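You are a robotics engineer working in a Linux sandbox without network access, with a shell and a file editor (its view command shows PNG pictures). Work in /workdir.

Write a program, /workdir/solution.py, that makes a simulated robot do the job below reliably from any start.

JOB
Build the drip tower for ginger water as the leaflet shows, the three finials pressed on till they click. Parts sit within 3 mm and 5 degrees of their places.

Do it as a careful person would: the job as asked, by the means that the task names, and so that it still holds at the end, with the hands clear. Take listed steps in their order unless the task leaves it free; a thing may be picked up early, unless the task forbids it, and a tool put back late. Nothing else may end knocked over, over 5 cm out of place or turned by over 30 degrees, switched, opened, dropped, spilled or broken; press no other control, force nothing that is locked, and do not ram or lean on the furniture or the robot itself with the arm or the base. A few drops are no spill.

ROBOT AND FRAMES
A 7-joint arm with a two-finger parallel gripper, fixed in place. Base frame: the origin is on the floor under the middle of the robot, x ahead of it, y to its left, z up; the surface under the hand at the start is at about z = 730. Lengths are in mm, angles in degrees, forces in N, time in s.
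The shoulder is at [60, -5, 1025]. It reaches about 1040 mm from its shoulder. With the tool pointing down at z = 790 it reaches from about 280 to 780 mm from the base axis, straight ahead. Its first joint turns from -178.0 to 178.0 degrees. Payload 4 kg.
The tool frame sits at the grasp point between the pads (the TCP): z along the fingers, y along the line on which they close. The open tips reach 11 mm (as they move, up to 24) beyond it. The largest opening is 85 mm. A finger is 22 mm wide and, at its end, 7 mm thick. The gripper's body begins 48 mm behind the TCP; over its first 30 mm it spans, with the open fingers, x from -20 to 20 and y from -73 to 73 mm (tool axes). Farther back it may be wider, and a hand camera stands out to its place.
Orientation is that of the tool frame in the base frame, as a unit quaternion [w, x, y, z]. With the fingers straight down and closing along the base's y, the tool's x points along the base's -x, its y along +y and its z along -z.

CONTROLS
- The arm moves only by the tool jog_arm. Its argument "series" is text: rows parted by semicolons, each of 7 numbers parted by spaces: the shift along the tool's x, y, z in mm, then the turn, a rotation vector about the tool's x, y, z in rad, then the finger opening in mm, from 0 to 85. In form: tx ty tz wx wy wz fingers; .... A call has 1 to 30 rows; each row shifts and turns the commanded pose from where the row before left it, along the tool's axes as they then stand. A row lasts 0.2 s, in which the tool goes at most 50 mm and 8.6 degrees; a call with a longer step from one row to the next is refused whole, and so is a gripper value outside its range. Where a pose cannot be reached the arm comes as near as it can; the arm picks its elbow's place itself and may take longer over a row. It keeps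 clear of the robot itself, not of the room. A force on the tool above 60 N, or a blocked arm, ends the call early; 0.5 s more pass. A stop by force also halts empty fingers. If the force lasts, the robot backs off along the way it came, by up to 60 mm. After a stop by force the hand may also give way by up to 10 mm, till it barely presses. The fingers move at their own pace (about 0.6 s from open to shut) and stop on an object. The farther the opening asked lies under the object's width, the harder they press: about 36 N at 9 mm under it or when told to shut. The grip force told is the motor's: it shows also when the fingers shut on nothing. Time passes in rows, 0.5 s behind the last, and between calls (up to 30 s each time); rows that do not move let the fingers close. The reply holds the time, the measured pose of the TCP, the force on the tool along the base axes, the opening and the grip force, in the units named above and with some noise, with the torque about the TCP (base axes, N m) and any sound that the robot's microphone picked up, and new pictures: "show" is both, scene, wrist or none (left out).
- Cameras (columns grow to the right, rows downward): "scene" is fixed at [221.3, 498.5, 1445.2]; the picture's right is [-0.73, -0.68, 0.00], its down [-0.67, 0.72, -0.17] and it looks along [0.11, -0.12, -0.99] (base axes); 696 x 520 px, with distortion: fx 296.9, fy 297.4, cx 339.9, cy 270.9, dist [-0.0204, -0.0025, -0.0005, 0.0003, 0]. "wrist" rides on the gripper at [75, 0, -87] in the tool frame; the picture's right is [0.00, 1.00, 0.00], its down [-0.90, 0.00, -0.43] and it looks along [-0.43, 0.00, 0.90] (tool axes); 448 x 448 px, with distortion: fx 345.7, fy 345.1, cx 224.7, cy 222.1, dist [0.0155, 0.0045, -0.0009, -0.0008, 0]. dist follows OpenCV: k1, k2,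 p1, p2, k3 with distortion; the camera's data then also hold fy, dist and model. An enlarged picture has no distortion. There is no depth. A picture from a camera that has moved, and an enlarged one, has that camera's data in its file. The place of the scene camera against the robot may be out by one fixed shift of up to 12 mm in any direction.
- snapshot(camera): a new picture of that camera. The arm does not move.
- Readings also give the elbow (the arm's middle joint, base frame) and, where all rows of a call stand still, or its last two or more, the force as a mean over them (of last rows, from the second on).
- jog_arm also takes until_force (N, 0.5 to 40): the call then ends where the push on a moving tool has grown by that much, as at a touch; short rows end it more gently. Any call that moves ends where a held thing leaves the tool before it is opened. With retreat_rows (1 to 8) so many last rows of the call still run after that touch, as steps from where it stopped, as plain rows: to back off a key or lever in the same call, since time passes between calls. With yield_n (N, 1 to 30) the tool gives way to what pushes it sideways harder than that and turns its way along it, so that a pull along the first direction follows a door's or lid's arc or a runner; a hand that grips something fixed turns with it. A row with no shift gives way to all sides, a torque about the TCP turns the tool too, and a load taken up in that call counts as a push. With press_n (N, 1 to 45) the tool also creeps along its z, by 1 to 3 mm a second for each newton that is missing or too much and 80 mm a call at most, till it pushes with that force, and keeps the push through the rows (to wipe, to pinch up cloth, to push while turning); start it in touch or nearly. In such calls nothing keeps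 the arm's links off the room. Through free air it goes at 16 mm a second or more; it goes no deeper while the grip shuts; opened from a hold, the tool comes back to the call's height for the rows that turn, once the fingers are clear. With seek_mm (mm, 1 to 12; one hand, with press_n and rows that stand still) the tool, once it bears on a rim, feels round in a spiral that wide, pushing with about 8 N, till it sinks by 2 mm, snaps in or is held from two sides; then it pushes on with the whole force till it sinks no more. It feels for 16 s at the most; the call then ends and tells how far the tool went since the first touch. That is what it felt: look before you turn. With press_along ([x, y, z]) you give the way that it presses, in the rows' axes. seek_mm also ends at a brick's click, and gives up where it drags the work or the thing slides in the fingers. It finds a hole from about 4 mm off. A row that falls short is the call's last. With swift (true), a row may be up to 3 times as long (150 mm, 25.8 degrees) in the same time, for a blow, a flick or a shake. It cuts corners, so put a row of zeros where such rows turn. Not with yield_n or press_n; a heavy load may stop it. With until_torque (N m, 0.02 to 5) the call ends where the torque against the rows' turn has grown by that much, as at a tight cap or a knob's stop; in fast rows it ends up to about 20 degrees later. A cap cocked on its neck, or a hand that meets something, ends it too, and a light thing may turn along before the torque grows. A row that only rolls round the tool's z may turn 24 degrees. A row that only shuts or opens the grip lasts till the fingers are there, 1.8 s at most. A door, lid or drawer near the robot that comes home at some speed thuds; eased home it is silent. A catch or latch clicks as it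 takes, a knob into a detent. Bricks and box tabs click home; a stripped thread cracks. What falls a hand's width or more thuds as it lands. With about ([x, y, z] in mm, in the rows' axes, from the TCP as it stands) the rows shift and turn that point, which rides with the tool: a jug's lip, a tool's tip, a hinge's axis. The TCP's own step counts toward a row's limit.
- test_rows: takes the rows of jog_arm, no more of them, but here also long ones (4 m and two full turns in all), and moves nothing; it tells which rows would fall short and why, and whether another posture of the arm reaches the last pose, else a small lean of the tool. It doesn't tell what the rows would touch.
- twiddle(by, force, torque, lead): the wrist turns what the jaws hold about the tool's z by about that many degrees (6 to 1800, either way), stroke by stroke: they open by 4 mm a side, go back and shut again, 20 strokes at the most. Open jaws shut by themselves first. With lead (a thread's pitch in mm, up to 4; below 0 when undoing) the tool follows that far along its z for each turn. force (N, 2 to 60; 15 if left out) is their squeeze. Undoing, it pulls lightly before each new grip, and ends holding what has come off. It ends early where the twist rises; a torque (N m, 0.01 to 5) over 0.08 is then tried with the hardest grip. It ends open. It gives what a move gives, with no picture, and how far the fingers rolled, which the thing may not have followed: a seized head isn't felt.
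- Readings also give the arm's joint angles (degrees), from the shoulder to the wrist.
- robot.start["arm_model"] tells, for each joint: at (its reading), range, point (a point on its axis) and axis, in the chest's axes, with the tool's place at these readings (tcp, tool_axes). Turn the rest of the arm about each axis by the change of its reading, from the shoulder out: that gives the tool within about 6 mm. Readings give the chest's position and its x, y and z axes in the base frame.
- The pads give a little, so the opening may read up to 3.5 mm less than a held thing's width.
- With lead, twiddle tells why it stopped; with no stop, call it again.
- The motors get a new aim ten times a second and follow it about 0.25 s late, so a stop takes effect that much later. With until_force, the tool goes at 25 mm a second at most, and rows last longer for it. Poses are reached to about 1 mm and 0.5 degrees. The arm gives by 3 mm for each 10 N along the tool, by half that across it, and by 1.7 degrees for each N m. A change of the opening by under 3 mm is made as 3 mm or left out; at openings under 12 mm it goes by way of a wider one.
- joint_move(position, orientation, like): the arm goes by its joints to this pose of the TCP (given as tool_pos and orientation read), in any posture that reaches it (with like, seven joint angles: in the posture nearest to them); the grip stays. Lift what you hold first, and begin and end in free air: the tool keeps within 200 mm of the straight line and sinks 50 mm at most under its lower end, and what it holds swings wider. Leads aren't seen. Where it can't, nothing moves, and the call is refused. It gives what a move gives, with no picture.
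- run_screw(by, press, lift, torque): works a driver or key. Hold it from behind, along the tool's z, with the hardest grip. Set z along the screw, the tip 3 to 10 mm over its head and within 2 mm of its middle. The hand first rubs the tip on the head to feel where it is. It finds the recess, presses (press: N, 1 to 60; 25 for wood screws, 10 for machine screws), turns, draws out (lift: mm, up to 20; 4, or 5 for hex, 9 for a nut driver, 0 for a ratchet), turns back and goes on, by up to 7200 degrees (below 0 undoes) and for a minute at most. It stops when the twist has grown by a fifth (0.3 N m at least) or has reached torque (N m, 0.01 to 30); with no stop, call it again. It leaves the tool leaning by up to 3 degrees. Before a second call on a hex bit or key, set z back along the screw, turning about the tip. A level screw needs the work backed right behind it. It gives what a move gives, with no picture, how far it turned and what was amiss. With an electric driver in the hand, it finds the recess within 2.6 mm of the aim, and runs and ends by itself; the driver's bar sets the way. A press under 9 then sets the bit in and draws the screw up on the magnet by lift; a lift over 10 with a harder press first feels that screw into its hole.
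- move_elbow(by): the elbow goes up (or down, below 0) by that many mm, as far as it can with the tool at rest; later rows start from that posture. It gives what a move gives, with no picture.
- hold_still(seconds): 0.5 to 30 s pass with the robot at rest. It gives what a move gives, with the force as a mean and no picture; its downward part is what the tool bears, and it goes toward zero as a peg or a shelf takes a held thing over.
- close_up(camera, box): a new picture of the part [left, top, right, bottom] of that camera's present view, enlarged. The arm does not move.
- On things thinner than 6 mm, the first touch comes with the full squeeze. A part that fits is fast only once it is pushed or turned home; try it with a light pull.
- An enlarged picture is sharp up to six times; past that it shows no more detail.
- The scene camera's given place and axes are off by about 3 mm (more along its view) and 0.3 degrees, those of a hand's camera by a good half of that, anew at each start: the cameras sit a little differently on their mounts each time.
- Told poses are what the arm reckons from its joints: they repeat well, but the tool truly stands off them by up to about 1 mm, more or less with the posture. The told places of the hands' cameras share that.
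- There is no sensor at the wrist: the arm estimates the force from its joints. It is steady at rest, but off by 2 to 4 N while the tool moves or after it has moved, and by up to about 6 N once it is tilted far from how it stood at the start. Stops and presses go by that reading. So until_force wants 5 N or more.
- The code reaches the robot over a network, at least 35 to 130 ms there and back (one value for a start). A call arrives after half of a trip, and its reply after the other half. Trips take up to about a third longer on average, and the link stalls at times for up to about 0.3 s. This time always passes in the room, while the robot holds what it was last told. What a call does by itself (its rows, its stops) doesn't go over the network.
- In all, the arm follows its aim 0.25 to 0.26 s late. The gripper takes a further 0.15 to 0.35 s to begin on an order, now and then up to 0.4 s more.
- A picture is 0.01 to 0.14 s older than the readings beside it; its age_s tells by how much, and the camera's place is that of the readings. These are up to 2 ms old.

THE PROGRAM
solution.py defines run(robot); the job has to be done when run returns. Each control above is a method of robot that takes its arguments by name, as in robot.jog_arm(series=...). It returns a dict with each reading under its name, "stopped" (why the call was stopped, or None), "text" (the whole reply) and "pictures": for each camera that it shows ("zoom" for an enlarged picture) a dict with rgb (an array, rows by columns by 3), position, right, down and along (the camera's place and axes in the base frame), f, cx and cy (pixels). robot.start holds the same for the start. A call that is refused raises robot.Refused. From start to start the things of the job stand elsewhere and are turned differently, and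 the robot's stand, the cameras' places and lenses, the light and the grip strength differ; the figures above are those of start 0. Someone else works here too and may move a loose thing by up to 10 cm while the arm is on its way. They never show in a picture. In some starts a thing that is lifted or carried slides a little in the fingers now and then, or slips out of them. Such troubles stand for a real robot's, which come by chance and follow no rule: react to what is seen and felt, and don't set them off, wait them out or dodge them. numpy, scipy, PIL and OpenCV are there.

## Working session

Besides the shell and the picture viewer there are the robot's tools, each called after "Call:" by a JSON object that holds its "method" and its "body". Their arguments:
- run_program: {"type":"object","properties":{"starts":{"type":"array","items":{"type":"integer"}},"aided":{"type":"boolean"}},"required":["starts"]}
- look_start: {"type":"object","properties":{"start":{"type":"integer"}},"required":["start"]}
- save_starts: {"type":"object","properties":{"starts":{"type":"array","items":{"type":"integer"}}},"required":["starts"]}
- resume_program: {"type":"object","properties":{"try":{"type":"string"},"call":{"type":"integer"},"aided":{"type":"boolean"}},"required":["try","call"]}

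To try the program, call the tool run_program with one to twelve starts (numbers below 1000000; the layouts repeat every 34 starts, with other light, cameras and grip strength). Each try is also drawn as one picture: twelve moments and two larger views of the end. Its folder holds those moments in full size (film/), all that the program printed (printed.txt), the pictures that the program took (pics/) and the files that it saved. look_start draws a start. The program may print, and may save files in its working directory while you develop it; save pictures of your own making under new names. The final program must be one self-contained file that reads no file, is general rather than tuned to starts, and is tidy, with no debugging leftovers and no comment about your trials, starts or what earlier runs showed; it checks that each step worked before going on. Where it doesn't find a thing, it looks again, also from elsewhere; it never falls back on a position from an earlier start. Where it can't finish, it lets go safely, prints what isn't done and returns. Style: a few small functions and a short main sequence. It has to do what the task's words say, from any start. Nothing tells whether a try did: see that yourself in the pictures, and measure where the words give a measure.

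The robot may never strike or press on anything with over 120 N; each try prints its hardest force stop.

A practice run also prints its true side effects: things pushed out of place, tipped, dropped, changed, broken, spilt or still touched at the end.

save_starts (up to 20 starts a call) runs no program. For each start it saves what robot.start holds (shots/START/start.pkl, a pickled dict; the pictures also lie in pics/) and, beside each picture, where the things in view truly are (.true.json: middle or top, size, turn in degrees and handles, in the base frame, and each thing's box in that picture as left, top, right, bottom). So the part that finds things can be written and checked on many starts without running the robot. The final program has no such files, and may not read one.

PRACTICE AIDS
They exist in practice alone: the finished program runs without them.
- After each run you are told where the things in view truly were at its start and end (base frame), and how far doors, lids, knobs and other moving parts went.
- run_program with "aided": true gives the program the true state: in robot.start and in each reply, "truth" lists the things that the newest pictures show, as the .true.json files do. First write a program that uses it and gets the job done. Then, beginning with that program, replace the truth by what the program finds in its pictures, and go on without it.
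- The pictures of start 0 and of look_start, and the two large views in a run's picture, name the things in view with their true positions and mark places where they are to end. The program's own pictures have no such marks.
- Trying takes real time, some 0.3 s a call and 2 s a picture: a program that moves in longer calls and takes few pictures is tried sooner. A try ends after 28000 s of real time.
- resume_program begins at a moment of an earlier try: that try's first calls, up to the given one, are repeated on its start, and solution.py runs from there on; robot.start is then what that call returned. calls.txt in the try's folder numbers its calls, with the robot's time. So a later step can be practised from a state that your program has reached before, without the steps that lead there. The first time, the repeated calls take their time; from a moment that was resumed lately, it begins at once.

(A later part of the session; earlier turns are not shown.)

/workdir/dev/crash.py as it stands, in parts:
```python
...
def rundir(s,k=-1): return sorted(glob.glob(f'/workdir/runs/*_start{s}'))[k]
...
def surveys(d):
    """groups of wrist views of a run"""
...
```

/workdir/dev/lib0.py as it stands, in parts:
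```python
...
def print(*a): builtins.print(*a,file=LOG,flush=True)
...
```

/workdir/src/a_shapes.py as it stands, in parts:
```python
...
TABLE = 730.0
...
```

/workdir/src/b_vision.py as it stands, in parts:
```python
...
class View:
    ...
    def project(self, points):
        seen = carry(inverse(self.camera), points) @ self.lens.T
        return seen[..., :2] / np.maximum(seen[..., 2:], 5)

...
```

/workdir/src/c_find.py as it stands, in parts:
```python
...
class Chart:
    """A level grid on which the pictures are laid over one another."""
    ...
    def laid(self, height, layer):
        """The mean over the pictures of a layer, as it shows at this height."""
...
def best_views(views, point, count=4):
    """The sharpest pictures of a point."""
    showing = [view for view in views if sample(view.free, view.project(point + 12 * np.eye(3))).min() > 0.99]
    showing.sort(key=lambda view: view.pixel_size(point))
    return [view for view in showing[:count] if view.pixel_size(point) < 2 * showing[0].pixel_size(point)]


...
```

```bash
cd /workdir && cat src/d_hand.py src/e_arm.py; cat dev/inject.py dev/plan.txt dev/crash.py dev/lg.sh dev/ed.py
```

```text
# ---------------------------------------------------------------- the shape and reach of the arm

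SHOULDER = np.array([60.0, 0.0, 1025.0])
UPPER_ARM, FOREARM, HAND = 420.8, 314.4, 309.4


def tip_reach(opening):
    """How far the finger tips stand beyond the tool's point at this opening."""
    return np.sqrt(57.0 ** 2 - (opening / 2 - 6.5) ** 2) - 33.0


def finger_blocks(opening):
    """The fingers as outlines of (y, z) in the tool's frame, each with half its width: pad, then links."""
    half, tip = opening / 2, tip_reach(opening)
    pad = [(half, tip), (half + 7, tip), (half + 7, tip - 5), (half + 13, tip - 8), (half + 13, tip - 38), (half, tip - 38)]
    links = [(half, tip - 38), (half + 28, tip - 43), (58 + 0.4 * half, -72), (42, -92), (6, -60)]
    return [(np.array(corners) * [side, 1], wide) for corners, wide in ((pad, 11), (links, 19)) for side in (1, -1)]


def prism(corners, wide, spacing):
    """Points on an outline of (y, z) that is drawn out along x to both sides."""
    sides = zip(corners, np.roll(corners, -1, 0))
    around = np.vstack([np.linspace(a, b, int(np.linalg.norm(b - a) / spacing) + 1, endpoint=False) for a, b in sides])
    return np.vstack([np.c_[np.full(len(around), x), around] for x in np.linspace(-wide, wide, int(2 * wide / spacing) + 2)])


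def block(front, back, wide, low, high):
    corners = np.array([(wide, low), (wide, high), (-wide, high), (-wide, low)], float)
    return prism(corners, abs(front - back) / 2, 12) + [(front + back) / 2, 0, 0]


HAND_BODY = np.vstack([block(30, -30, 42, -48, -100), block(101, 58, 26, -79, -120), block(-38, -63, 23, -81, -124),
                       block(78, 30, 46, -136, -170), *(circle(42, z, 15)[0] for z in range(-100, -350, -22))])


@lru_cache(maxsize=None)
def hand_points(opening):
    return np.vstack([prism(corners, wide, 6 if wide < 15 else 11) for corners, wide in finger_blocks(opening)] + [HAND_BODY])


def joints_for(tool, spare=0):
    """The joint angles that reach this pose with the elbow up, or None; spare keeps them further from their limits."""
    wrist = tool[:3, 3] - HAND * tool[:3, 2] - SHOULDER
    span = np.linalg.norm(wrist)
    if not 290 < span < 729 - 1.5 * spare or np.hypot(*wrist[:2]) < 90 or abs(bearing(wrist)) > 120:
        return None
    swing = np.arctan2(wrist[1], wrist[0])
    lift = np.arccos(wrist[2] / span) - np.arccos((UPPER_ARM ** 2 + span ** 2 - FOREARM ** 2) / (2 * UPPER_ARM * span))
    bend = np.pi - np.arccos((UPPER_ARM ** 2 + FOREARM ** 2 - span ** 2) / (2 * UPPER_ARM * FOREARM))
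    rest = Rotation.from_euler("ZY", [swing, lift + bend]).as_matrix().T @ tool[:3, :3] * [-1, -1, 1]
    angles = np.degrees([swing, lift, 0, bend, -np.arctan2(rest[1, 2], rest[0, 2]), np.arccos(np.clip(rest[2, 2], -1, 1)),
                         -np.arctan2(rest[2, 1], -rest[2, 0])])
    return angles if 12 < angles[5] < 116 - spare and abs(angles[4]) < 120 and abs(angles[6]) < 172 - 4 * spare else None


def tool_for(angles):
    """The tool's pose at these joint angles, and points along the forearm."""
    swing, lift, _, bend, turn, nod, roll = angles
    elbow = pose(SHOULDER) @ spin("ZY", swing, lift) @ pose(UPPER_ARM * UP) @ spin("y", bend)
    tool = elbow @ pose(FOREARM * UP) @ spin("ZYZ", -turn, nod, 180 - roll) @ pose(HAND * UP)
    return tool, carry(elbow, np.outer(np.linspace(0, FOREARM, 9), UP))


def gap(points, things):
    """The least distance of the points from the things and from the table, as far as it is under 40."""
    rows = np.ascontiguousarray(points.T)
    low, high = rows.min(1), rows.max(1)
    least = min(low[2] - TABLE + 2, 40)
    for thing in things:
        middle, reach = thing.middle, thing.shape.reach + max(least, 0) + 5
        if (middle > low - reach).all() and (middle < high + reach).all():
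            near = points[((rows - middle[:, None]) ** 2).sum(0) < reach ** 2]
            least = min(least, thing.distance(near).min(initial=least))
    return least


def clearance(tools, points, things):
    """The least room for the forearm and for points that ride with the tool, over these poses; below 0 out of reach."""
    postures = [joints_for(tool) for tool in tools]
    if any(angles is None for angles in postures):
        return -50
    forearm = np.vstack([tool_for(angles)[1] for angles in postures[::2]])
    room = min((thing.distance(forearm).min() - 65 for thing in things if thing.middle[2] > 850), default=40)
    return min(room, gap(np.vstack([carry(tool, points) for tool in tools]), things))


# ---------------------------------------------------------------- planning grips and ways

TURNS = np.array([spin("z", angle) for angle in range(0, 360, 15)])


class Hold:
    """A way to hold a part: the tool's pose in the part's frame, the width between the pads, and how awkward it is.

    In a rough hold the part may turn as the pads close, so that it only serves to move the part out of a tight place.
    """

    def __init__(self, shape, tool, width, cost, rough=False):
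        self.tool, self.width, self.cost, self.rough = tool, round(width), cost, rough
        self.opening = self.width + (7 if rough else 8 if shape is FILTER else 12)


def deck_holds(lean):
    """A deck is pinched between its large hole and an edge, with the pads' lowest corners just clear of its underside."""
    slope, way = np.tan(np.radians(abs(lean))) + 1e-6, 1 if lean > 0 else -1
    behind, ahead = 9.3 * slope, min(22 * np.cos(np.radians(lean)), 9.3 / slope)  # the pad's span in the hole, from that corner
    chord = np.sqrt(18 ** 2 - (behind + ahead) ** 2 / 4)
    for heading, side, cost in ((0, 74, 0), (90, 66, 0.3), (270, 66, 0.3), (180, 44, 0.8)):
        for flip in (0, 180):
            middle = pose(AXIS) @ spin("z", heading) @ pose([0, (side + chord) / 2, 1.5]) @ spin("z", flip)
            corner = middle @ pose([way * (behind - ahead) / 2, 0, 0]) @ spin("y", 180 - lean)
            yield Hold(DECK, corner @ pose([-11 * way, 0, -tip_reach(side - chord)]), side - chord, cost + (lean / 20) ** 2)


def round_holds(shape, lean):
    """A turned part is held across its axis; leaning pads hold it with their lower corners.

    To be turned over it is held with the middle of the tips, no deeper than keeps them off the table when it is on its side.
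    """
    sine, cosine = abs(np.sin(np.radians(lean))), abs(np.cos(np.radians(lean)))
    pinches = [(np.clip(lean / 4, -6, 6), 5, 0)] * (abs(lean) < 75)
    if sine > 0.55:
        deepest = min(12 * sine ** 2, (shape.radius - 11 * cosine - 2.5 * sine ** 2) / sine)
        pinches += [(0, deepest, 1 + 4 / max(deepest, 0.3))] + [(0, deepest / 2, 3)] * int(deepest > 8)
    for rank, height in enumerate(shape.grips):
        width = max(shape.width_at(level) for level in np.arange(height, min(height + 15, shape.height)))
        for aside, deep, cost in (pinch for pinch in pinches if pinch[1] > 0.3):
            tool = pose((height + 5) * UP) @ spin("y", 180 - lean) @ pose([-aside, 0, deep - tip_reach(width)])
            yield Hold(shape, tool, width, cost + 0.4 * rank + 0.2 * (lean > 0))


@lru_cache(maxsize=None)
def holds_for(shape):
    if shape is DECK:
        return [hold for lean in sorted(range(-48, 49, 6), key=abs) for hold in deck_holds(lean)]
    return [hold for lean in sorted(range(-144, 145, 8), key=abs) for hold in round_holds(shape, lean)]


def rough_holds(part):
    """Holds on a part that lies on its side: anywhere across a post, else across the middle from any direction."""
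    hull, heading = part.hull() - part.middle, spin("z", bearing(part.pose[:, 2]))
    turns, offsets = (TURNS[::12], range(-45, 46, 15)) if part.shape in POSTS else (TURNS, [0])
    for turn, offset, lean, aside in product(heading @ turns, offsets, range(-48, 49, 12), (-3, 3)):
        across, sine, cosine = hull @ turn[:3, 1], np.sin(np.radians(lean)), np.cos(np.radians(lean))
        width, deep = np.ptp(across), min(10, (-hull[:, 2].min() - 11 * abs(sine) + aside * sine - 2) / cosine)
        if width < 76 and deep > 2:
            middle = pose(part.middle) @ turn @ pose([offset, across.max() - width / 2, 0]) @ spin("y", 180 - lean)
            tool = inverse(part.pose) @ middle @ pose([-aside, 0, deep - tip_reach(width)])
            oblique = abs(np.sin(2 * np.radians(bearing(turn[:, 0]) - bearing(heading[:, 0]))))
            yield Hold(part.shape, tool, width, 4 + 6 * oblique + 10 / deep + abs(offset) / 30, rough=True)


def column(tool, height):
    return [shifted(tool, rise * UP) for rise in np.linspace(0, 1, 7) ** 1.5 * height]


def best_tool(hold, part, things, rise, limit=np.inf, avoid=(), spare=3):
    """The cost and the best tool pose for this hold on a part, with room to come and go from straight above.

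    There is no pose if none costs less than the limit.
    """
    options, best = [], (limit, None)
    tools = part.pose @ TURNS[:1 if part.shape is DECK else None] @ hold.tool
    tilts, skews = np.degrees(np.arccos(np.clip(-tools[:, 2, 2], -1, 1))), abs(tools[:, 2, 1])
    costs = (tilts / 22) ** 2 + 3 * skews + sum(4 * np.maximum(0, tools[:, :3, 1] @ other[:3, 1]) ** 4 for other in avoid)
    for index in np.flatnonzero((costs < limit) & (skews < 0.25) & (tilts < 100)):
        angles = joints_for(tools[index], spare)
        if angles is not None and angles[1] > -10 and joints_for(shifted(tools[index], rise * UP), spare) is not None:
            options.append((costs[index] + (angles[6] / 130) ** 2 + max(0, 35 - angles[3]) / 10, tools[index]))
    for cost, tool in sorted(options, key=lambda option: option[0]):
        room = clearance([tool], hand_points(hold.width), things) if cost < best[0] else -50
        if room > spare - 1.5:
            room = min(room, clearance(column(tool, rise), hand_points(hold.opening), things + [part]))
        if room > spare - 1.5 and cost + max(0, 5 - room) < best[0]:
            best = cost + max(0, 5 - room), tool
    return best


def usable_holds(part, holds, things, rise):
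    return [hold for hold in holds if best_tool(hold, part, things, rise, 40)[1] is not None]


def raised(tool, height):
    """Poses from this one straight up to a height, drawn in towards the shoulder where they would be out of reach."""
    way = [tool]
    while way[-1][2, 3] < height:
        inward = unit((SHOULDER - way[-1][:3, 3]) * [1, 1, 0])
        steps = (shifted(way[-1], 20 * UP + pull * inward) for pull in range(0, 60, 5))
        way.append(next((step for step in steps if joints_for(step, 2) is not None), None))
        if way[-1] is None:
            return way[:-1]
    return way


def way_between(start, goal, points, things):
    """The lowest clear way: up, across by the joints, and down."""
    ways = []
    for height in range(880, 1240, 40):
        up, down = raised(start, height), raised(goal, height)[::-1]
        ends = [joints_for(up[-1]), joints_for(down[0])]
        if ends[0] is not None and ends[1] is not None:
            count = int(max(abs(ends[1] - ends[0]).max() / 6, np.linalg.norm(up[-1][:3, 3] - down[0][:3, 3]) / 25)) + 2
            across = [tool_for(angles)[0] for angles in np.linspace(*ends, count)]
            lowest = min(carry(tool, points)[:, 2].min() for tool in across) - TABLE - 125
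            ways.append((min(lowest, clearance(across, points, things) - 30, clearance(up + down, points, things) - 1), up, across, down))
            if ways[-1][0] >= 0:
                break
    room, *way = max(ways, key=lambda entry: entry[0], default=(-50,))
    if room < -20:
        raise Trouble("there is no clear way for the hand")
    return way


# ---------------------------------------------------------------- moving the arm

class Arm:
    """The robot, with the pose it was last sent to (aim) and the pose it reads (at)."""

    def __init__(self, robot):
        self.robot, self.opening, self.snaps = robot, 85, 0
        self.note(robot.start)
        self.aim = self.at

    def note(self, reply):
        self.reply = reply
        self.snaps += any(sound in str(reply.get("heard")) for sound in ("snap", "click"))
        log("  HEARD", reply["heard"], reply["time"]) if reply.get("heard") else 0  # DEV
        self.at = pose(reply["tool_pos"], Rotation.from_quat(np.roll(reply["orientation"], -1)).as_matrix())

    def send(self, rows, **options):
        series = ";".join(" ".join(f"{value:.5f}" for value in (*row, self.opening)) for row in rows)
        self.note(self.robot.jog_arm(series=series, **options))

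    def jog(self, way, step=35, **options):
        """Moves through the poses in straight lines; returns whether it came to the end."""
        rows = []
        for goal in way:
            change = inverse(self.aim) @ goal
            turn = Rotation.from_matrix(change[:3, :3]).as_rotvec()
            count = int(max(np.linalg.norm(change[:3, 3]) / step, np.linalg.norm(turn) / 0.13)) + 1
            rows += [np.r_[Rotation.from_rotvec(-turn * row / count).apply(change[:3, 3]), turn] / count for row in range(count)]
            self.aim = goal
        for first in range(0, len(rows), 30):
            self.send(rows[first:first + 30], **options)
            if self.reply["stopped"]:
                break
        arrived = not self.reply["stopped"] and np.linalg.norm(self.at[:3, 3] - self.aim[:3, 3]) < 6
        if not arrived:
            self.aim = self.at
        return arrived

    def settle(self, tool):
        """Takes up the elbow-up posture at a pose in free air; returns whether it could."""
        try:
            self.note(self.robot.joint_move(position=tool[:3, 3].tolist(), like=joints_for(tool).tolist(),
                                            orientation=np.roll(Rotation.from_matrix(tool[:3, :3]).as_quat(), 1).tolist()))
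        except self.robot.Refused:
            return False
        self.aim = self.at if self.reply["stopped"] else tool
        return not self.reply["stopped"]

    def fingers(self, opening):
        """Sets the opening and returns the width that the fingers come to."""
        self.opening = opening
        self.send(np.zeros((1, 6)))
        return self.reply["width"]
import os, random
SETS = [(5, 8, 14, 17, 19), (6, 9, 15, 16, 18), (7, 12, 14, 18, 19), (3, 6, 13, 16, 17)]
travel0, STATE = Bench.travel, {}
def travel1(self, goal):
    if "todo" not in STATE:
        seed = int(abs(self.robot.start["pictures"]["wrist"]["rgb"].astype(int).sum()))
        STATE["rng"] = random.Random(seed)
        STATE["todo"] = set(PLAN[tuple(np.round(self.robot.start["tool_pos"][:2]).astype(int))] if tuple(np.round(self.robot.start["tool_pos"][:2]).astype(int)) in PLAN else SETS[seed % 4])
        log("INJECT", STATE["todo"], os.getcwd())
    number = len(self.tower) - 1
    if self.held is not None and number in STATE["todo"]:
        STATE["todo"].remove(number)
        up, across, down = way_between(self.arm.aim, goal, self.riding(), self.things)
        way = up[1:] + across[1:]
        way = way[:1 + int(len(way) * STATE["rng"].uniform(0.1, 0.65))]
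        while len(way) > 1 and apart(way[-1][:3, 3], self.tower[0].middle) < 150: way.pop()
        self.arm.jog(way[:-2]) if len(way) > 2 else 0
        self.arm.opening = self.held.hold.opening
        self.arm.jog(way[-2:]); self.arm.fingers(self.held.hold.opening); self.arm.fingers(0)
        log("DROPPED", self.held.shape.name, self.arm.at[:3, 3])
        self.move([self.arm.aim])
    travel0(self, goal)
Bench.travel = travel1
ATTEMPTS = 4
PLAN = {}
from data import *
np.set_printoptions(precision=1,suppress=True,linewidth=170)
SH={s.name:s for s in [*STOCK,LEAFLET]}
def un(v):
    if isinstance(v,tuple) and v and isinstance(v[0],str) and v[0]=='T': return Thing(SH[v[1]],v[2])
    if isinstance(v,list): return [un(x) for x in v]
    if isinstance(v,dict): return {k:un(x) for k,x in v.items()}
    return v
def crash(d,k=0): return {n:un(l) for n,l in pickle.load(open(d+f'/crash{k}.pkl','rb'))}

from util import load
import json
def rundir(s,k=-1): return sorted(glob.glob(f'/workdir/runs/*_start{s}'))[k]
def looks(d):
    L=un(pickle.load(open(d+'/looks.pkl','rb')))
    J=[(f,json.load(open(f))) for f in sorted(glob.glob(d+'/pics/*.json')) if 'true' not in f and 'scene' not in f]
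    k=0
    for l in L:
        p=l['told'][:3,3]+l['offset']
        e=[np.linalg.norm(np.array(j['position'])-p)+abs(j['cx']-l['lens'][0,2])+abs(j['cy']-l['lens'][1,2])+abs(j['f']-l['lens'][0,0])+1e-4*i+(i<k)*0.3 for i,(f,j) in enumerate(J)]
        k=int(np.argmin(e)); l['file']=J[k][0]; k+=1
    return L
def view_of(l,corr=None): return View(load(l['file']),l['at'],l['width'],l['tint'],l['offset'],l['correction'] if corr is None else corr)
def surveys(d):
    """groups of wrist views of a run"""
    try: l=un(pickle.load(open(d+'/looks.pkl','rb')))[-1]
    except Exception: l=None
    fs=sorted(glob.glob(d+'/pics/*_wrist.png'),key=lambda f:int(f.split('/')[-1].split('_')[0]))[1:]
    ns=[int(f.split('/')[-1].split('_')[0]) for f in fs]
    groups=[[]]
    for i,f in enumerate(fs):
        if i and ns[i]-ns[i-1]>7: groups.append([])
        groups[-1].append(f)
    if l: mount=inverse(l['at'])@l['told']; off,corr=l['offset'],l['correction']
    else: mount=pose(CAMERA,np.c_[[0,1,0],[-.9,0,-.43],[-.43,0,.9]]); off,corr=np.zeros(3),None
    def mk(g):
        P=[load(f) for f in g]; tint=table_tint(P); V=[]
        for p in P:
            told=pose(p['position']-off,Rotation.from_matrix(np.c_[p['right'],p['down'],p['along']]).as_matrix())
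            V.append(View(p,told@np.linalg.inv(mount),85,tint,off,corr))
        return V
    return [lambda g=g:mk(g) for g in groups]
#!/bin/bash
# lg.sh START [from] [to] : compact log
d=$(ls -d /workdir/runs/*_start$1 | tail -1)
sed -n "/${2:-.}/,/${3:-NEVER}/p" $d/log.txt | grep -v '^found$' | sed 's/np.float64//g; s/array//g; s/  */ /g; s/-0\. /0 /g' | cut -c1-${W:-170}
def sub(f,a,b):
    f='/workdir/src/'+f; s=open(f).read(); assert a in s,(f,a); open(f,'w').write(s.replace(a,b,1))
def between(f,a,b,new):
    f='/workdir/src/'+f; s=open(f).read(); i=s.index(a); j=s.index(b,i) if b else len(s); open(f,'w').write(s[:i]+new+s[j:])
```

```bash
cd /workdir/dev && for s in 37 40 54; do echo "=== $s"; d=$(ls -d ../runs/036_start$s); ls $d | head -20; grep -n -E "DROPPED|TROUBLE|^==" $d/log.txt | tail -12; done; W=200 ./lg.sh 40 "DROPPED finial" | head -80
```

```text
=== 37
calls.txt
crash0.pkl
crash1.pkl
crash2.pkl
crash3.pkl
crash4.pkl
crash5.pkl
crash6.pkl
film
film.png
log.txt
looks.pkl
pics
printed.txt
solution.py
207:== dark post 1270.1
220:== dark post 1309.4
233:== deck 1349.6
245:== finial 1391.8
254:DROPPED finial [ 608.5  142.8 1002.7]
255:TROUBLE the finial slipped out of the fingers 1415.4 [ 608.5  142.9 1002.7]
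284:== finial 1755.1
302:== finial 1810.8
303:TROUBLE no finial is to be seen 1810.8 [ 458.   291.  1078.8]
320:TROUBLE the finial shifted between the fingers 2108.9 [309.7 317.6 795.6]
332:TROUBLE no finial is to be seen 2378.6 [ 329.3  382.9 1010.9]
346:TROUBLE no finial is to be seen 2717.0 [360.1 709.1 976.3]
=== 40
calls.txt
crash0.pkl
crash1.pkl
crash2.pkl
crash3.pkl
crash4.pkl
crash5.pkl
crash6.pkl
crash7.pkl
film
film.png
log.txt
looks.pkl
pics
printed.txt
solution.py
185:== dark post 858.8
198:== dark post 900.3
211:== deck 940.0
223:== finial 997.4
232:DROPPED finial [ 632.5   78.5 1047. ]
233:TROUBLE the finial slipped out of the fingers 1020.7 [ 632.5   78.6 1047. ]
256:== finial 1192.4
274:== finial 1251.2
275:TROUBLE no finial is to be seen 1251.2 [ 473.5   22.5 1079.3]
285:TROUBLE the fingers did not close on the finial 1348.7 [341.1 282.7 795.8]
295:TROUBLE no finial is to be seen 1531.8 [ 250.6  399.4 1010.6]
305:TROUBLE no finial is to be seen 1725.3 [ 230.1  322.9 1010.5]
=== 54
calls.txt
crash0.pkl
crash1.pkl
crash2.pkl
crash3.pkl
crash4.pkl
crash5.pkl
crash6.pkl
crash7.pkl
crash8.pkl
crash9.pkl
film
film.png
log.txt
looks.pkl
pics
printed.txt
solution.py
213:== deck 1091.8
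225:== finial 1137.5
234:DROPPED finial [ 678.1  125.1 1051.9]
235:TROUBLE the finial slipped out of the fingers 1164.2 [ 678.1  125.2 1051.9]
258:== finial 1363.8
265:TROUBLE the fingers did not close on the finial 1380.9 [311.6 298.2 795.4]
276:TROUBLE the fingers did not close on the finial 1506.2 [304.7 290.6 795.3]
304:== finial 1806.0
305:TROUBLE no finial is to be seen 1806.0 [ 585.   278.6 1079.2]
312:TROUBLE no finial is to be seen 1963.1 [ 241.7  367.8 1010.4]
319:TROUBLE no finial is to be seen 2120.1 [ 256.2  317.  1010.9]
326:TROUBLE no finial is to be seen 2272.1 [ 333.2  239.4 1010.9]
DROPPED finial [ 632.5 78.5 1047. ]
TROUBLE the finial slipped out of the fingers 1020.7 [ 632.5 78.6 1047. ]
 identify finial [274. 212. 774.6] finial 0.13 [274. 203. 775.] t82| finial 0.07 [289. 212. 775.] t0| finial 0.04 [290. 211. 776.] t132| finial 0.03 [278. 219. 775.] t180|
 identify finial [354. 580. 740.6] finial 0.26 [360. 577. 739.] t88| finial 0.16 [361. 574. 741.] t131| finial 0.16 [356. 582. 741.] t180| finial 0.11 [355. 587. 741.] t0|
 identify finial [396. 344. 740.6] finial 0.19 [396. 338. 742.] t87| finial 0.17 [396. 338. 741.] t0| finial 0.15 [391. 340. 741.] t180| finial 0.13 [397. 341. 741.] t130|
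plan cost 0.7
pick finial [ 704.1 -120.3 741. ] tilt 0 lean 0 [0 0. 30.8]
 sight 0.86 [ 0.5 0. 0 ] t0.0
 sight 0.89 [-0.2 0.1 0 ] t0.0
 sight 0.93 [ 0. 0.1 0 ] t0.0
 width 20.9 22 [0.2 0.3 1.1]
 hold #2 0.90 0.90 0.89 0.89 [ 0.1 -0.2 0.1] [ 0. 0. -0.] foot [ 0.1 -0.2 0.1] w 20.9
 hold #2 0.90 0.90 0.90 0.90 [-0.2 0.4 -0.1] [ 0. 0. -0.] foot [-0.2 0.4 -0.1] w 20.9
 seat 0.58 [-0.3 -0.1 0 ] drift [ 0.5 -0.2 0. ]
 lag [ 0.5 0 0.3]
 in [0.4 0.2 1.5] [-0.4, -1.0, 3.2] 
 placed 0.87 [-0.4 -0.1 0.4] t0.1 c1.00
 lag [0 0. 0.1]
 in [0.1 0.4 1.2] [-1.6, 0.4, 4.6] 
 HEARD snap 1189.3
 pressed 0 [ 1.1 0.1 -0.1] 7.7 [-1.4, 0.1, 16.3] True
 placed 0.87 [-0.3 -0.6 -0.3] t0.2 c1.00
== finial 1192.4
plan cost 4.6
pick finial [913.3 85. 741. ] tilt 32 lean 32 [ 4.9 0. 31.2]
 sight 0.84 [-1.4 0. 0 ] t0.0
 sight 0.93 [ 0.6 0 0 ] t0.0
 sight 0.97 [ 0.2 -0.1 0 ] t0.0
 width 20.9 22 [0.4 0.1 0.5]
 hold #2 0.99 0.99 0.97 0.99 [0.1 0. 0.2] [ 0. 0 0.] foot [0.1 0. 0.2] w 20.9
 hold #2 0.91 0.91 0.91 0.80 [-0.6 0.2 -0.3] [0 0 0.] foot [-0.6 0.2 -0.3] w 20.9
 seat 0.75 [-0.2 0.5 0 ] drift [0.3 0.4 0. ]
 lag [ 0.4 -0.4 -0.2]
 in [ 0.4 -0.2 1.6] [-2.1, 1.9, 1.9] 
 placed 0.98 [0.5 0.1 0.3] t0.1 c1.00
 lag [ 0.5 0.1 -0.3]
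 in [ 0.9 -0.2 1.3] [0.3, 0.7, 2.5] 
 HEARD snap 1247.7
 pressed 0 [ 1.8 0 -0.3] 13.4 [-2.1, 1.2, 26.4] True
 placed 0.89 [ 0.5 -0.2 -0.4] t0.1 c0.99
== finial 1251.2
TROUBLE no finial is to be seen 1251.2 [ 473.5 22.5 1079.3]
 identify finial [328. 270. 774.6] finial 0.34 [334. 267. 775.] t0| finial 0.14 [340. 275. 774.] t89| finial 0.12 [337. 267. 775.] t180| finial 0.10 [346. 265. 776.] t133|
plan cost 0.4
pick finial [333.8 267.3 775. ] tilt 0 lean 0 [0 0. 30.8]
 sight 0.33 [2.6 7.4 0. ] t0.0
 sight 0.40 [4.6 8. 0. ] t0.0
 sight 0.32 [-0.5 -0.9 0 ] t0.0
 width 0.0 22 [ 0.1 0 1. ]
TROUBLE the fingers did not close on the finial 1348.7 [341.1 282.7 795.8]
 identify finial [340.5 281.9 775. ] finial 0.22 [344. 275. 775.] t0| finial 0.13 [336. 270. 775.] t129| finial 0.11 [345. 274. 775.] t89| finial 0.09 [343. 276. 775.] t180|
 identify finial [426. 360. 740.6] finial 0.14 [412. 346. 740.] t89| finial 0.09 [417. 349. 741.] t0| finial 0.06 [441. 373. 742.] t130| finial 0.00 [437. 380. 741.] t180|
 identify finial [364. 402. 740.6] finial 0.14 [363. 401. 741.] t0| finial 0.13 [365. 395. 740.] t87| finial 0.12 [362. 399. 741.] t180| finial 0.07 [365. 402. 741.] t130|
 identify finial [246. 330. 774.6] finial 0.19 [257. 345. 775.] t0| finial 0.08 [258. 343. 776.] t131| finial 0.07 [257. 345. 774.] t87| finial 0.06 [251. 344. 775.] t180|
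 identify finial [458. 384. 740.6] finial 0.22 [461. 385. 740.] t88| finial 0.13 [461. 384. 741.] t0| finial 0.13 [460. 386. 741.] t131| finial 0.12 [462. 380. 741.] t180|
 identify finial [376. 534. 740.6] finial 0.11 [379. 540. 740.] t85| finial 0.08 [384. 532. 741.] t130| finial 0.01 [390. 546. 741.] t0| finial 0.00 [359. 530. 741.] t180|
 identify finial [332. 570. 740.6] finial 0.13 [321. 570. 741.] t87| finial 0.02 [343. 558. 741.] t0| finial 0.00 [345. 559. 742.] t130| finial 0.00 [344. 558. 741.] t180|
TROUBLE no finial is to be seen 1531.8 [ 250.6 399.4 1010.6]
 identify tank [550.6 -53.6 767. ] tank 0.71 [550. -54. 767.] t0| finial 0.03 [551. -55. 741.] t0|
 identify finial [280. 296. 774.6] finial 0.13 [292. 310. 775.] t0| finial 0.07 [290. 310. 776.] t131| finial 0.06 [286. 309. 775.] t180| finial 0.06 [291. 309. 774.] t90|
 identify finial [244. 262. 774.6] finial 0.04 [233. 248. 741.] t0| finial 0.03 [226. 254. 774.] t84| finial 0.02 [241. 266. 775.] t180| finial 0.02 [238. 242. 775.] t0|
 identify finial [206. 300. 774.6] finial 0.04 [209. 297. 775.] t0| finial 0.03 [194. 287. 741.] t0| finial 0.02 [206. 302. 775.] t180| finial 0.02 [195. 287. 774.] t86|
 identify finial [684. 568. 740.6] finial 0.04 [688. 578. 741.] t90| finial 0.04 [680. 566. 741.] t0| finial 0.02 [697. 568. 742.] t131| finial 0.01 [695. 554. 741.] t180|
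 identify finial [288. 546. 740.6] finial 0.16 [284. 551. 740.] t87| finial 0.16 [286. 547. 741.] t0| finial 0.13 [285. 545. 741.] t180| finial 0.11 [287. 546. 741.] t131|
 identify finial [318. 490. 740.6] finial 0.15 [314. 493. 740.] t87| finial 0.14 [316. 490. 741.] t0| finial 0.11 [314. 486. 741.] t180| finial 0.08 [316. 491. 741.] t131|
TROUBLE no finial is to be seen 1725.3 [ 230.1 322.9 1010.5]
```

```bash
cd /workdir/runs && ls 036_start40/film 036_start40/pics | tail -30; cat 036_start40/printed.txt | head; python3 -c "
from PIL import Image
for s in (37,40,54):
    im=Image.open(f'036_start{s}/film.png'); print(im.size)
"
```

```text
953_zoom.json
953_zoom.png
955_zoom.json
955_zoom.png
957_zoom.json
957_zoom.png
965_wrist.json
965_wrist.png
968_wrist.json
968_wrist.png
971_wrist.json
971_wrist.png
974_wrist.json
974_wrist.png
977_wrist.json
977_wrist.png
980_wrist.json
980_wrist.png
983_wrist.json
983_wrist.png
986_wrist.json
986_wrist.png
989_wrist.json
989_wrist.png
992_wrist.json
992_wrist.png
995_wrist.json
995_wrist.png
998_wrist.json
998_wrist.png
Trouble: the funnel slipped out of the fingers.
Trouble: the filter disc slipped out of the fingers.
Trouble: the cumin basket slipped out of the fingers.
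Trouble: the finial slipped out of the fingers.
Trouble: no finial is to be seen.
Trouble: the fingers did not close on the finial.
Trouble: no finial is to be seen.
Trouble: no finial is to be seen.
Not done: still to be set are: finial, valve, tank, lid; only 2 of the finials clicked.
(1280, 1000)
(1280, 1000)
(1280, 1000)
```

View /workdir/runs/036_start40/film.png

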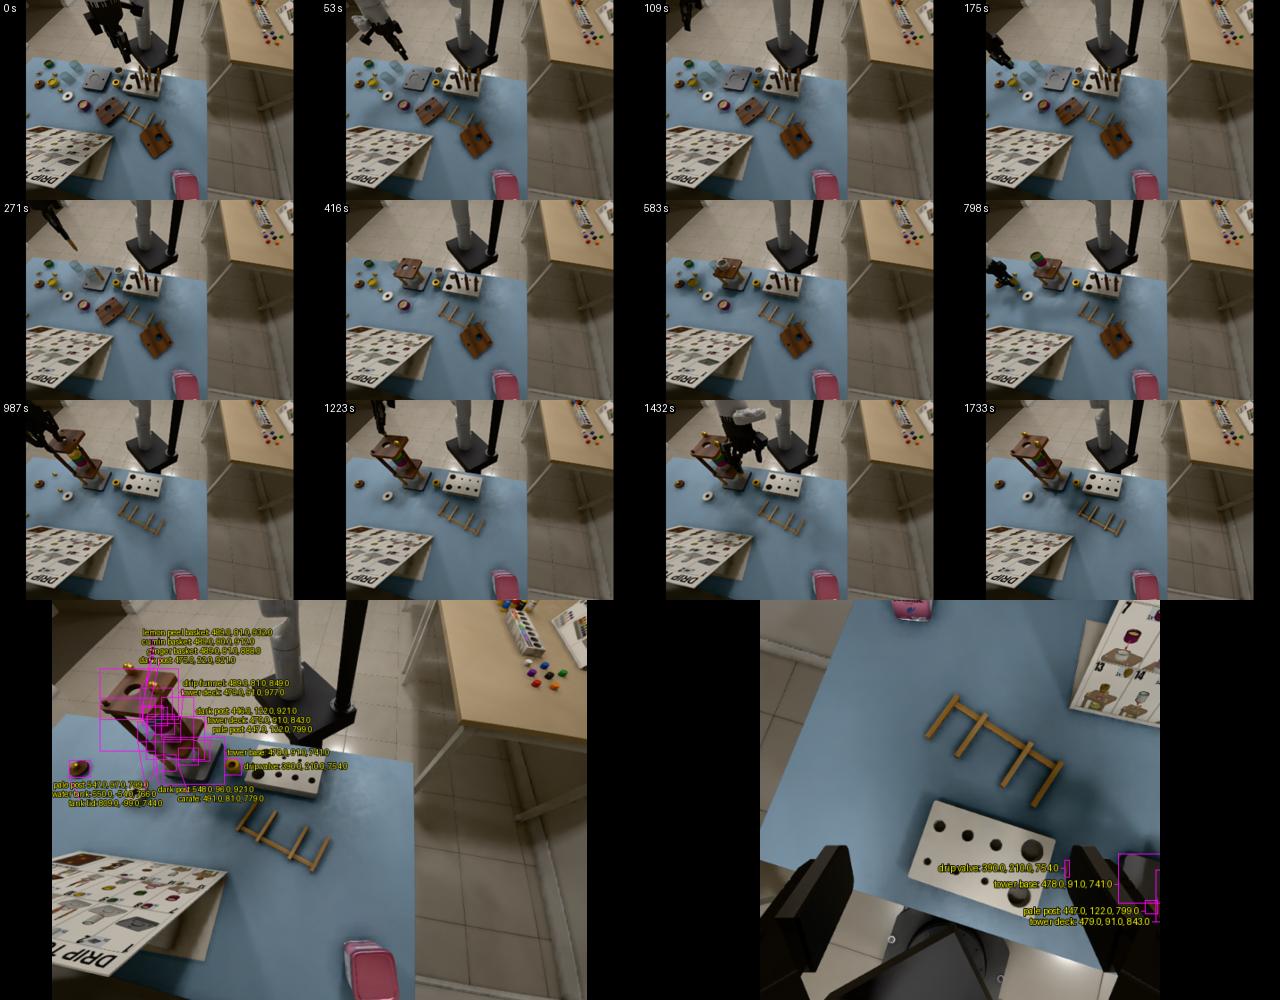

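```bash
cd /workdir/dev && cat > t40.py <<'EOF'
import sys
from crash import *
s=sys.argv[1]; d=rundir(s)
S=surveys(d); print(len(S))
V=S[int(sys.argv[2])]()
ims=[np.uint8(np.clip(v.rgb*1.3,0,255)) for v in V]
while len(ims)%4: ims.append(ims[0]*0)
im=np.vstack([np.hstack(ims[i:i+4]) for i in range(0,len(ims),4)])
cv2.imwrite('../v/a.png',im[...,::-1])
EOF
python3 t40.py 40 -1
```

```text
8
```

View /workdir/v/a.png

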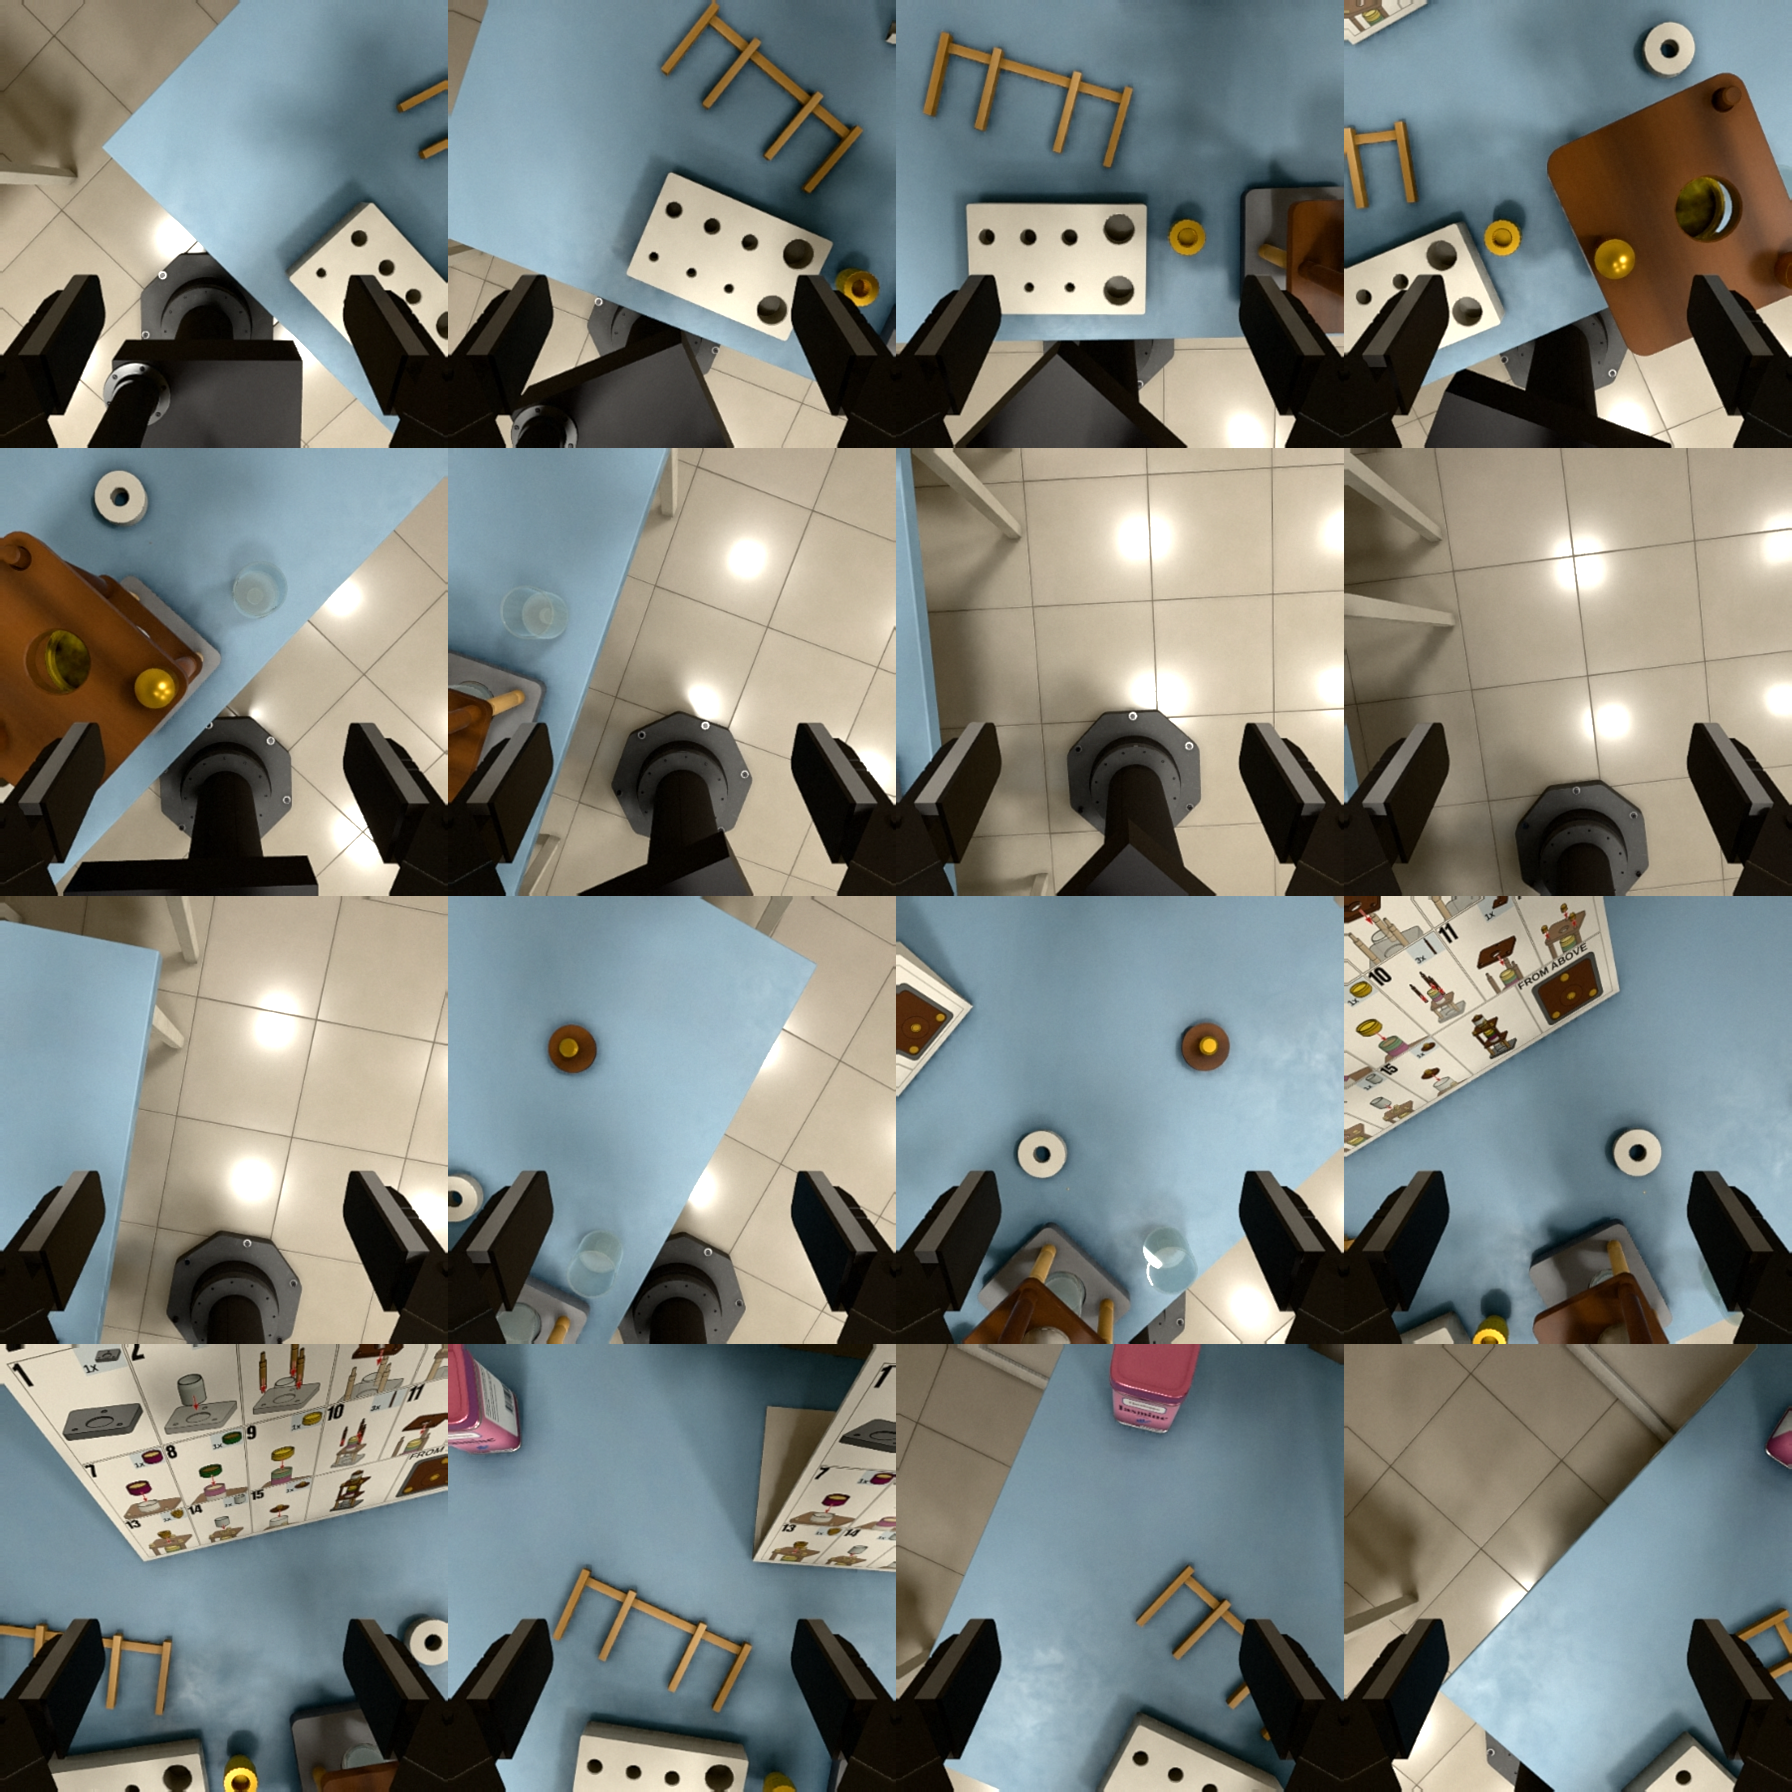

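```bash
cd /workdir/dev && cat > t41.py <<'EOF'
import sys
from crash import *
rows=[]
for s,p in ((40,(632.5,78.5,732)),(37,(608.5,142.8,732)),(54,(678.1,125.1,732))):
    d=rundir(s); V=surveys(d)[-1]()
    B=best_views(V,np.array(p),6); ims=[]
    for v in B:
        u=v.project(np.array(p)).astype(int)
        im=cv2.getRectSubPix(v.rgb,(100,100),tuple(map(float,u)))
        ims.append(cv2.resize(np.uint8(np.clip(im*1.3,0,255)),(300,300),interpolation=cv2.INTER_CUBIC))
    while len(ims)<6: ims.append(ims[0]*0)
    rows.append(np.hstack(ims))
cv2.imwrite('../v/a.png',np.vstack(rows)[...,::-1])
EOF
python3 t41.py
```

```text
(no output)
```

View /workdir/v/a.png

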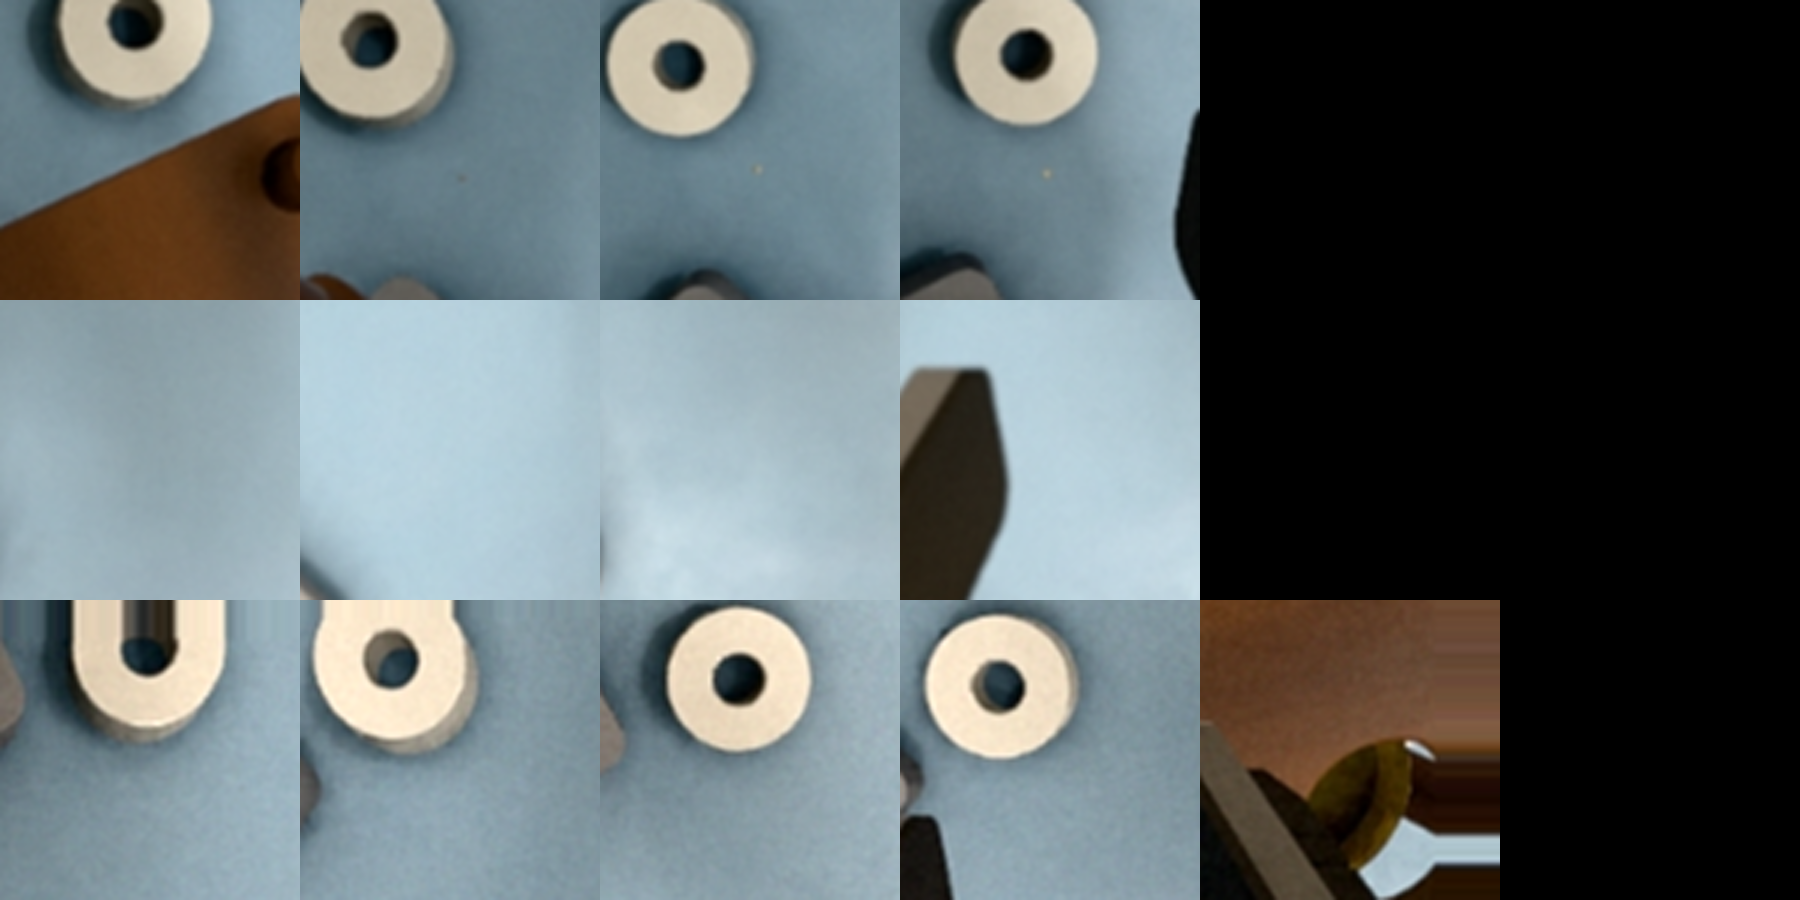

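```bash
cd /workdir/dev && cat > t42.py <<'EOF'
import sys
from crash import *
out=[]
for s in sys.argv[1:]:
    d=rundir(s); V=surveys(d)[-1]()
    C=Chart(V,1400,2.0)
    im=C.laid(TABLE+5,lambda v:v.rgb*v.free[...,None])
    out.append(np.uint8(np.clip(im*1.3,0,255)))
cv2.imwrite('../v/a.png',np.hstack(out)[::-1,:,::-1])
EOF
python3 t42.py 37 54
```

```text
(no output)
```

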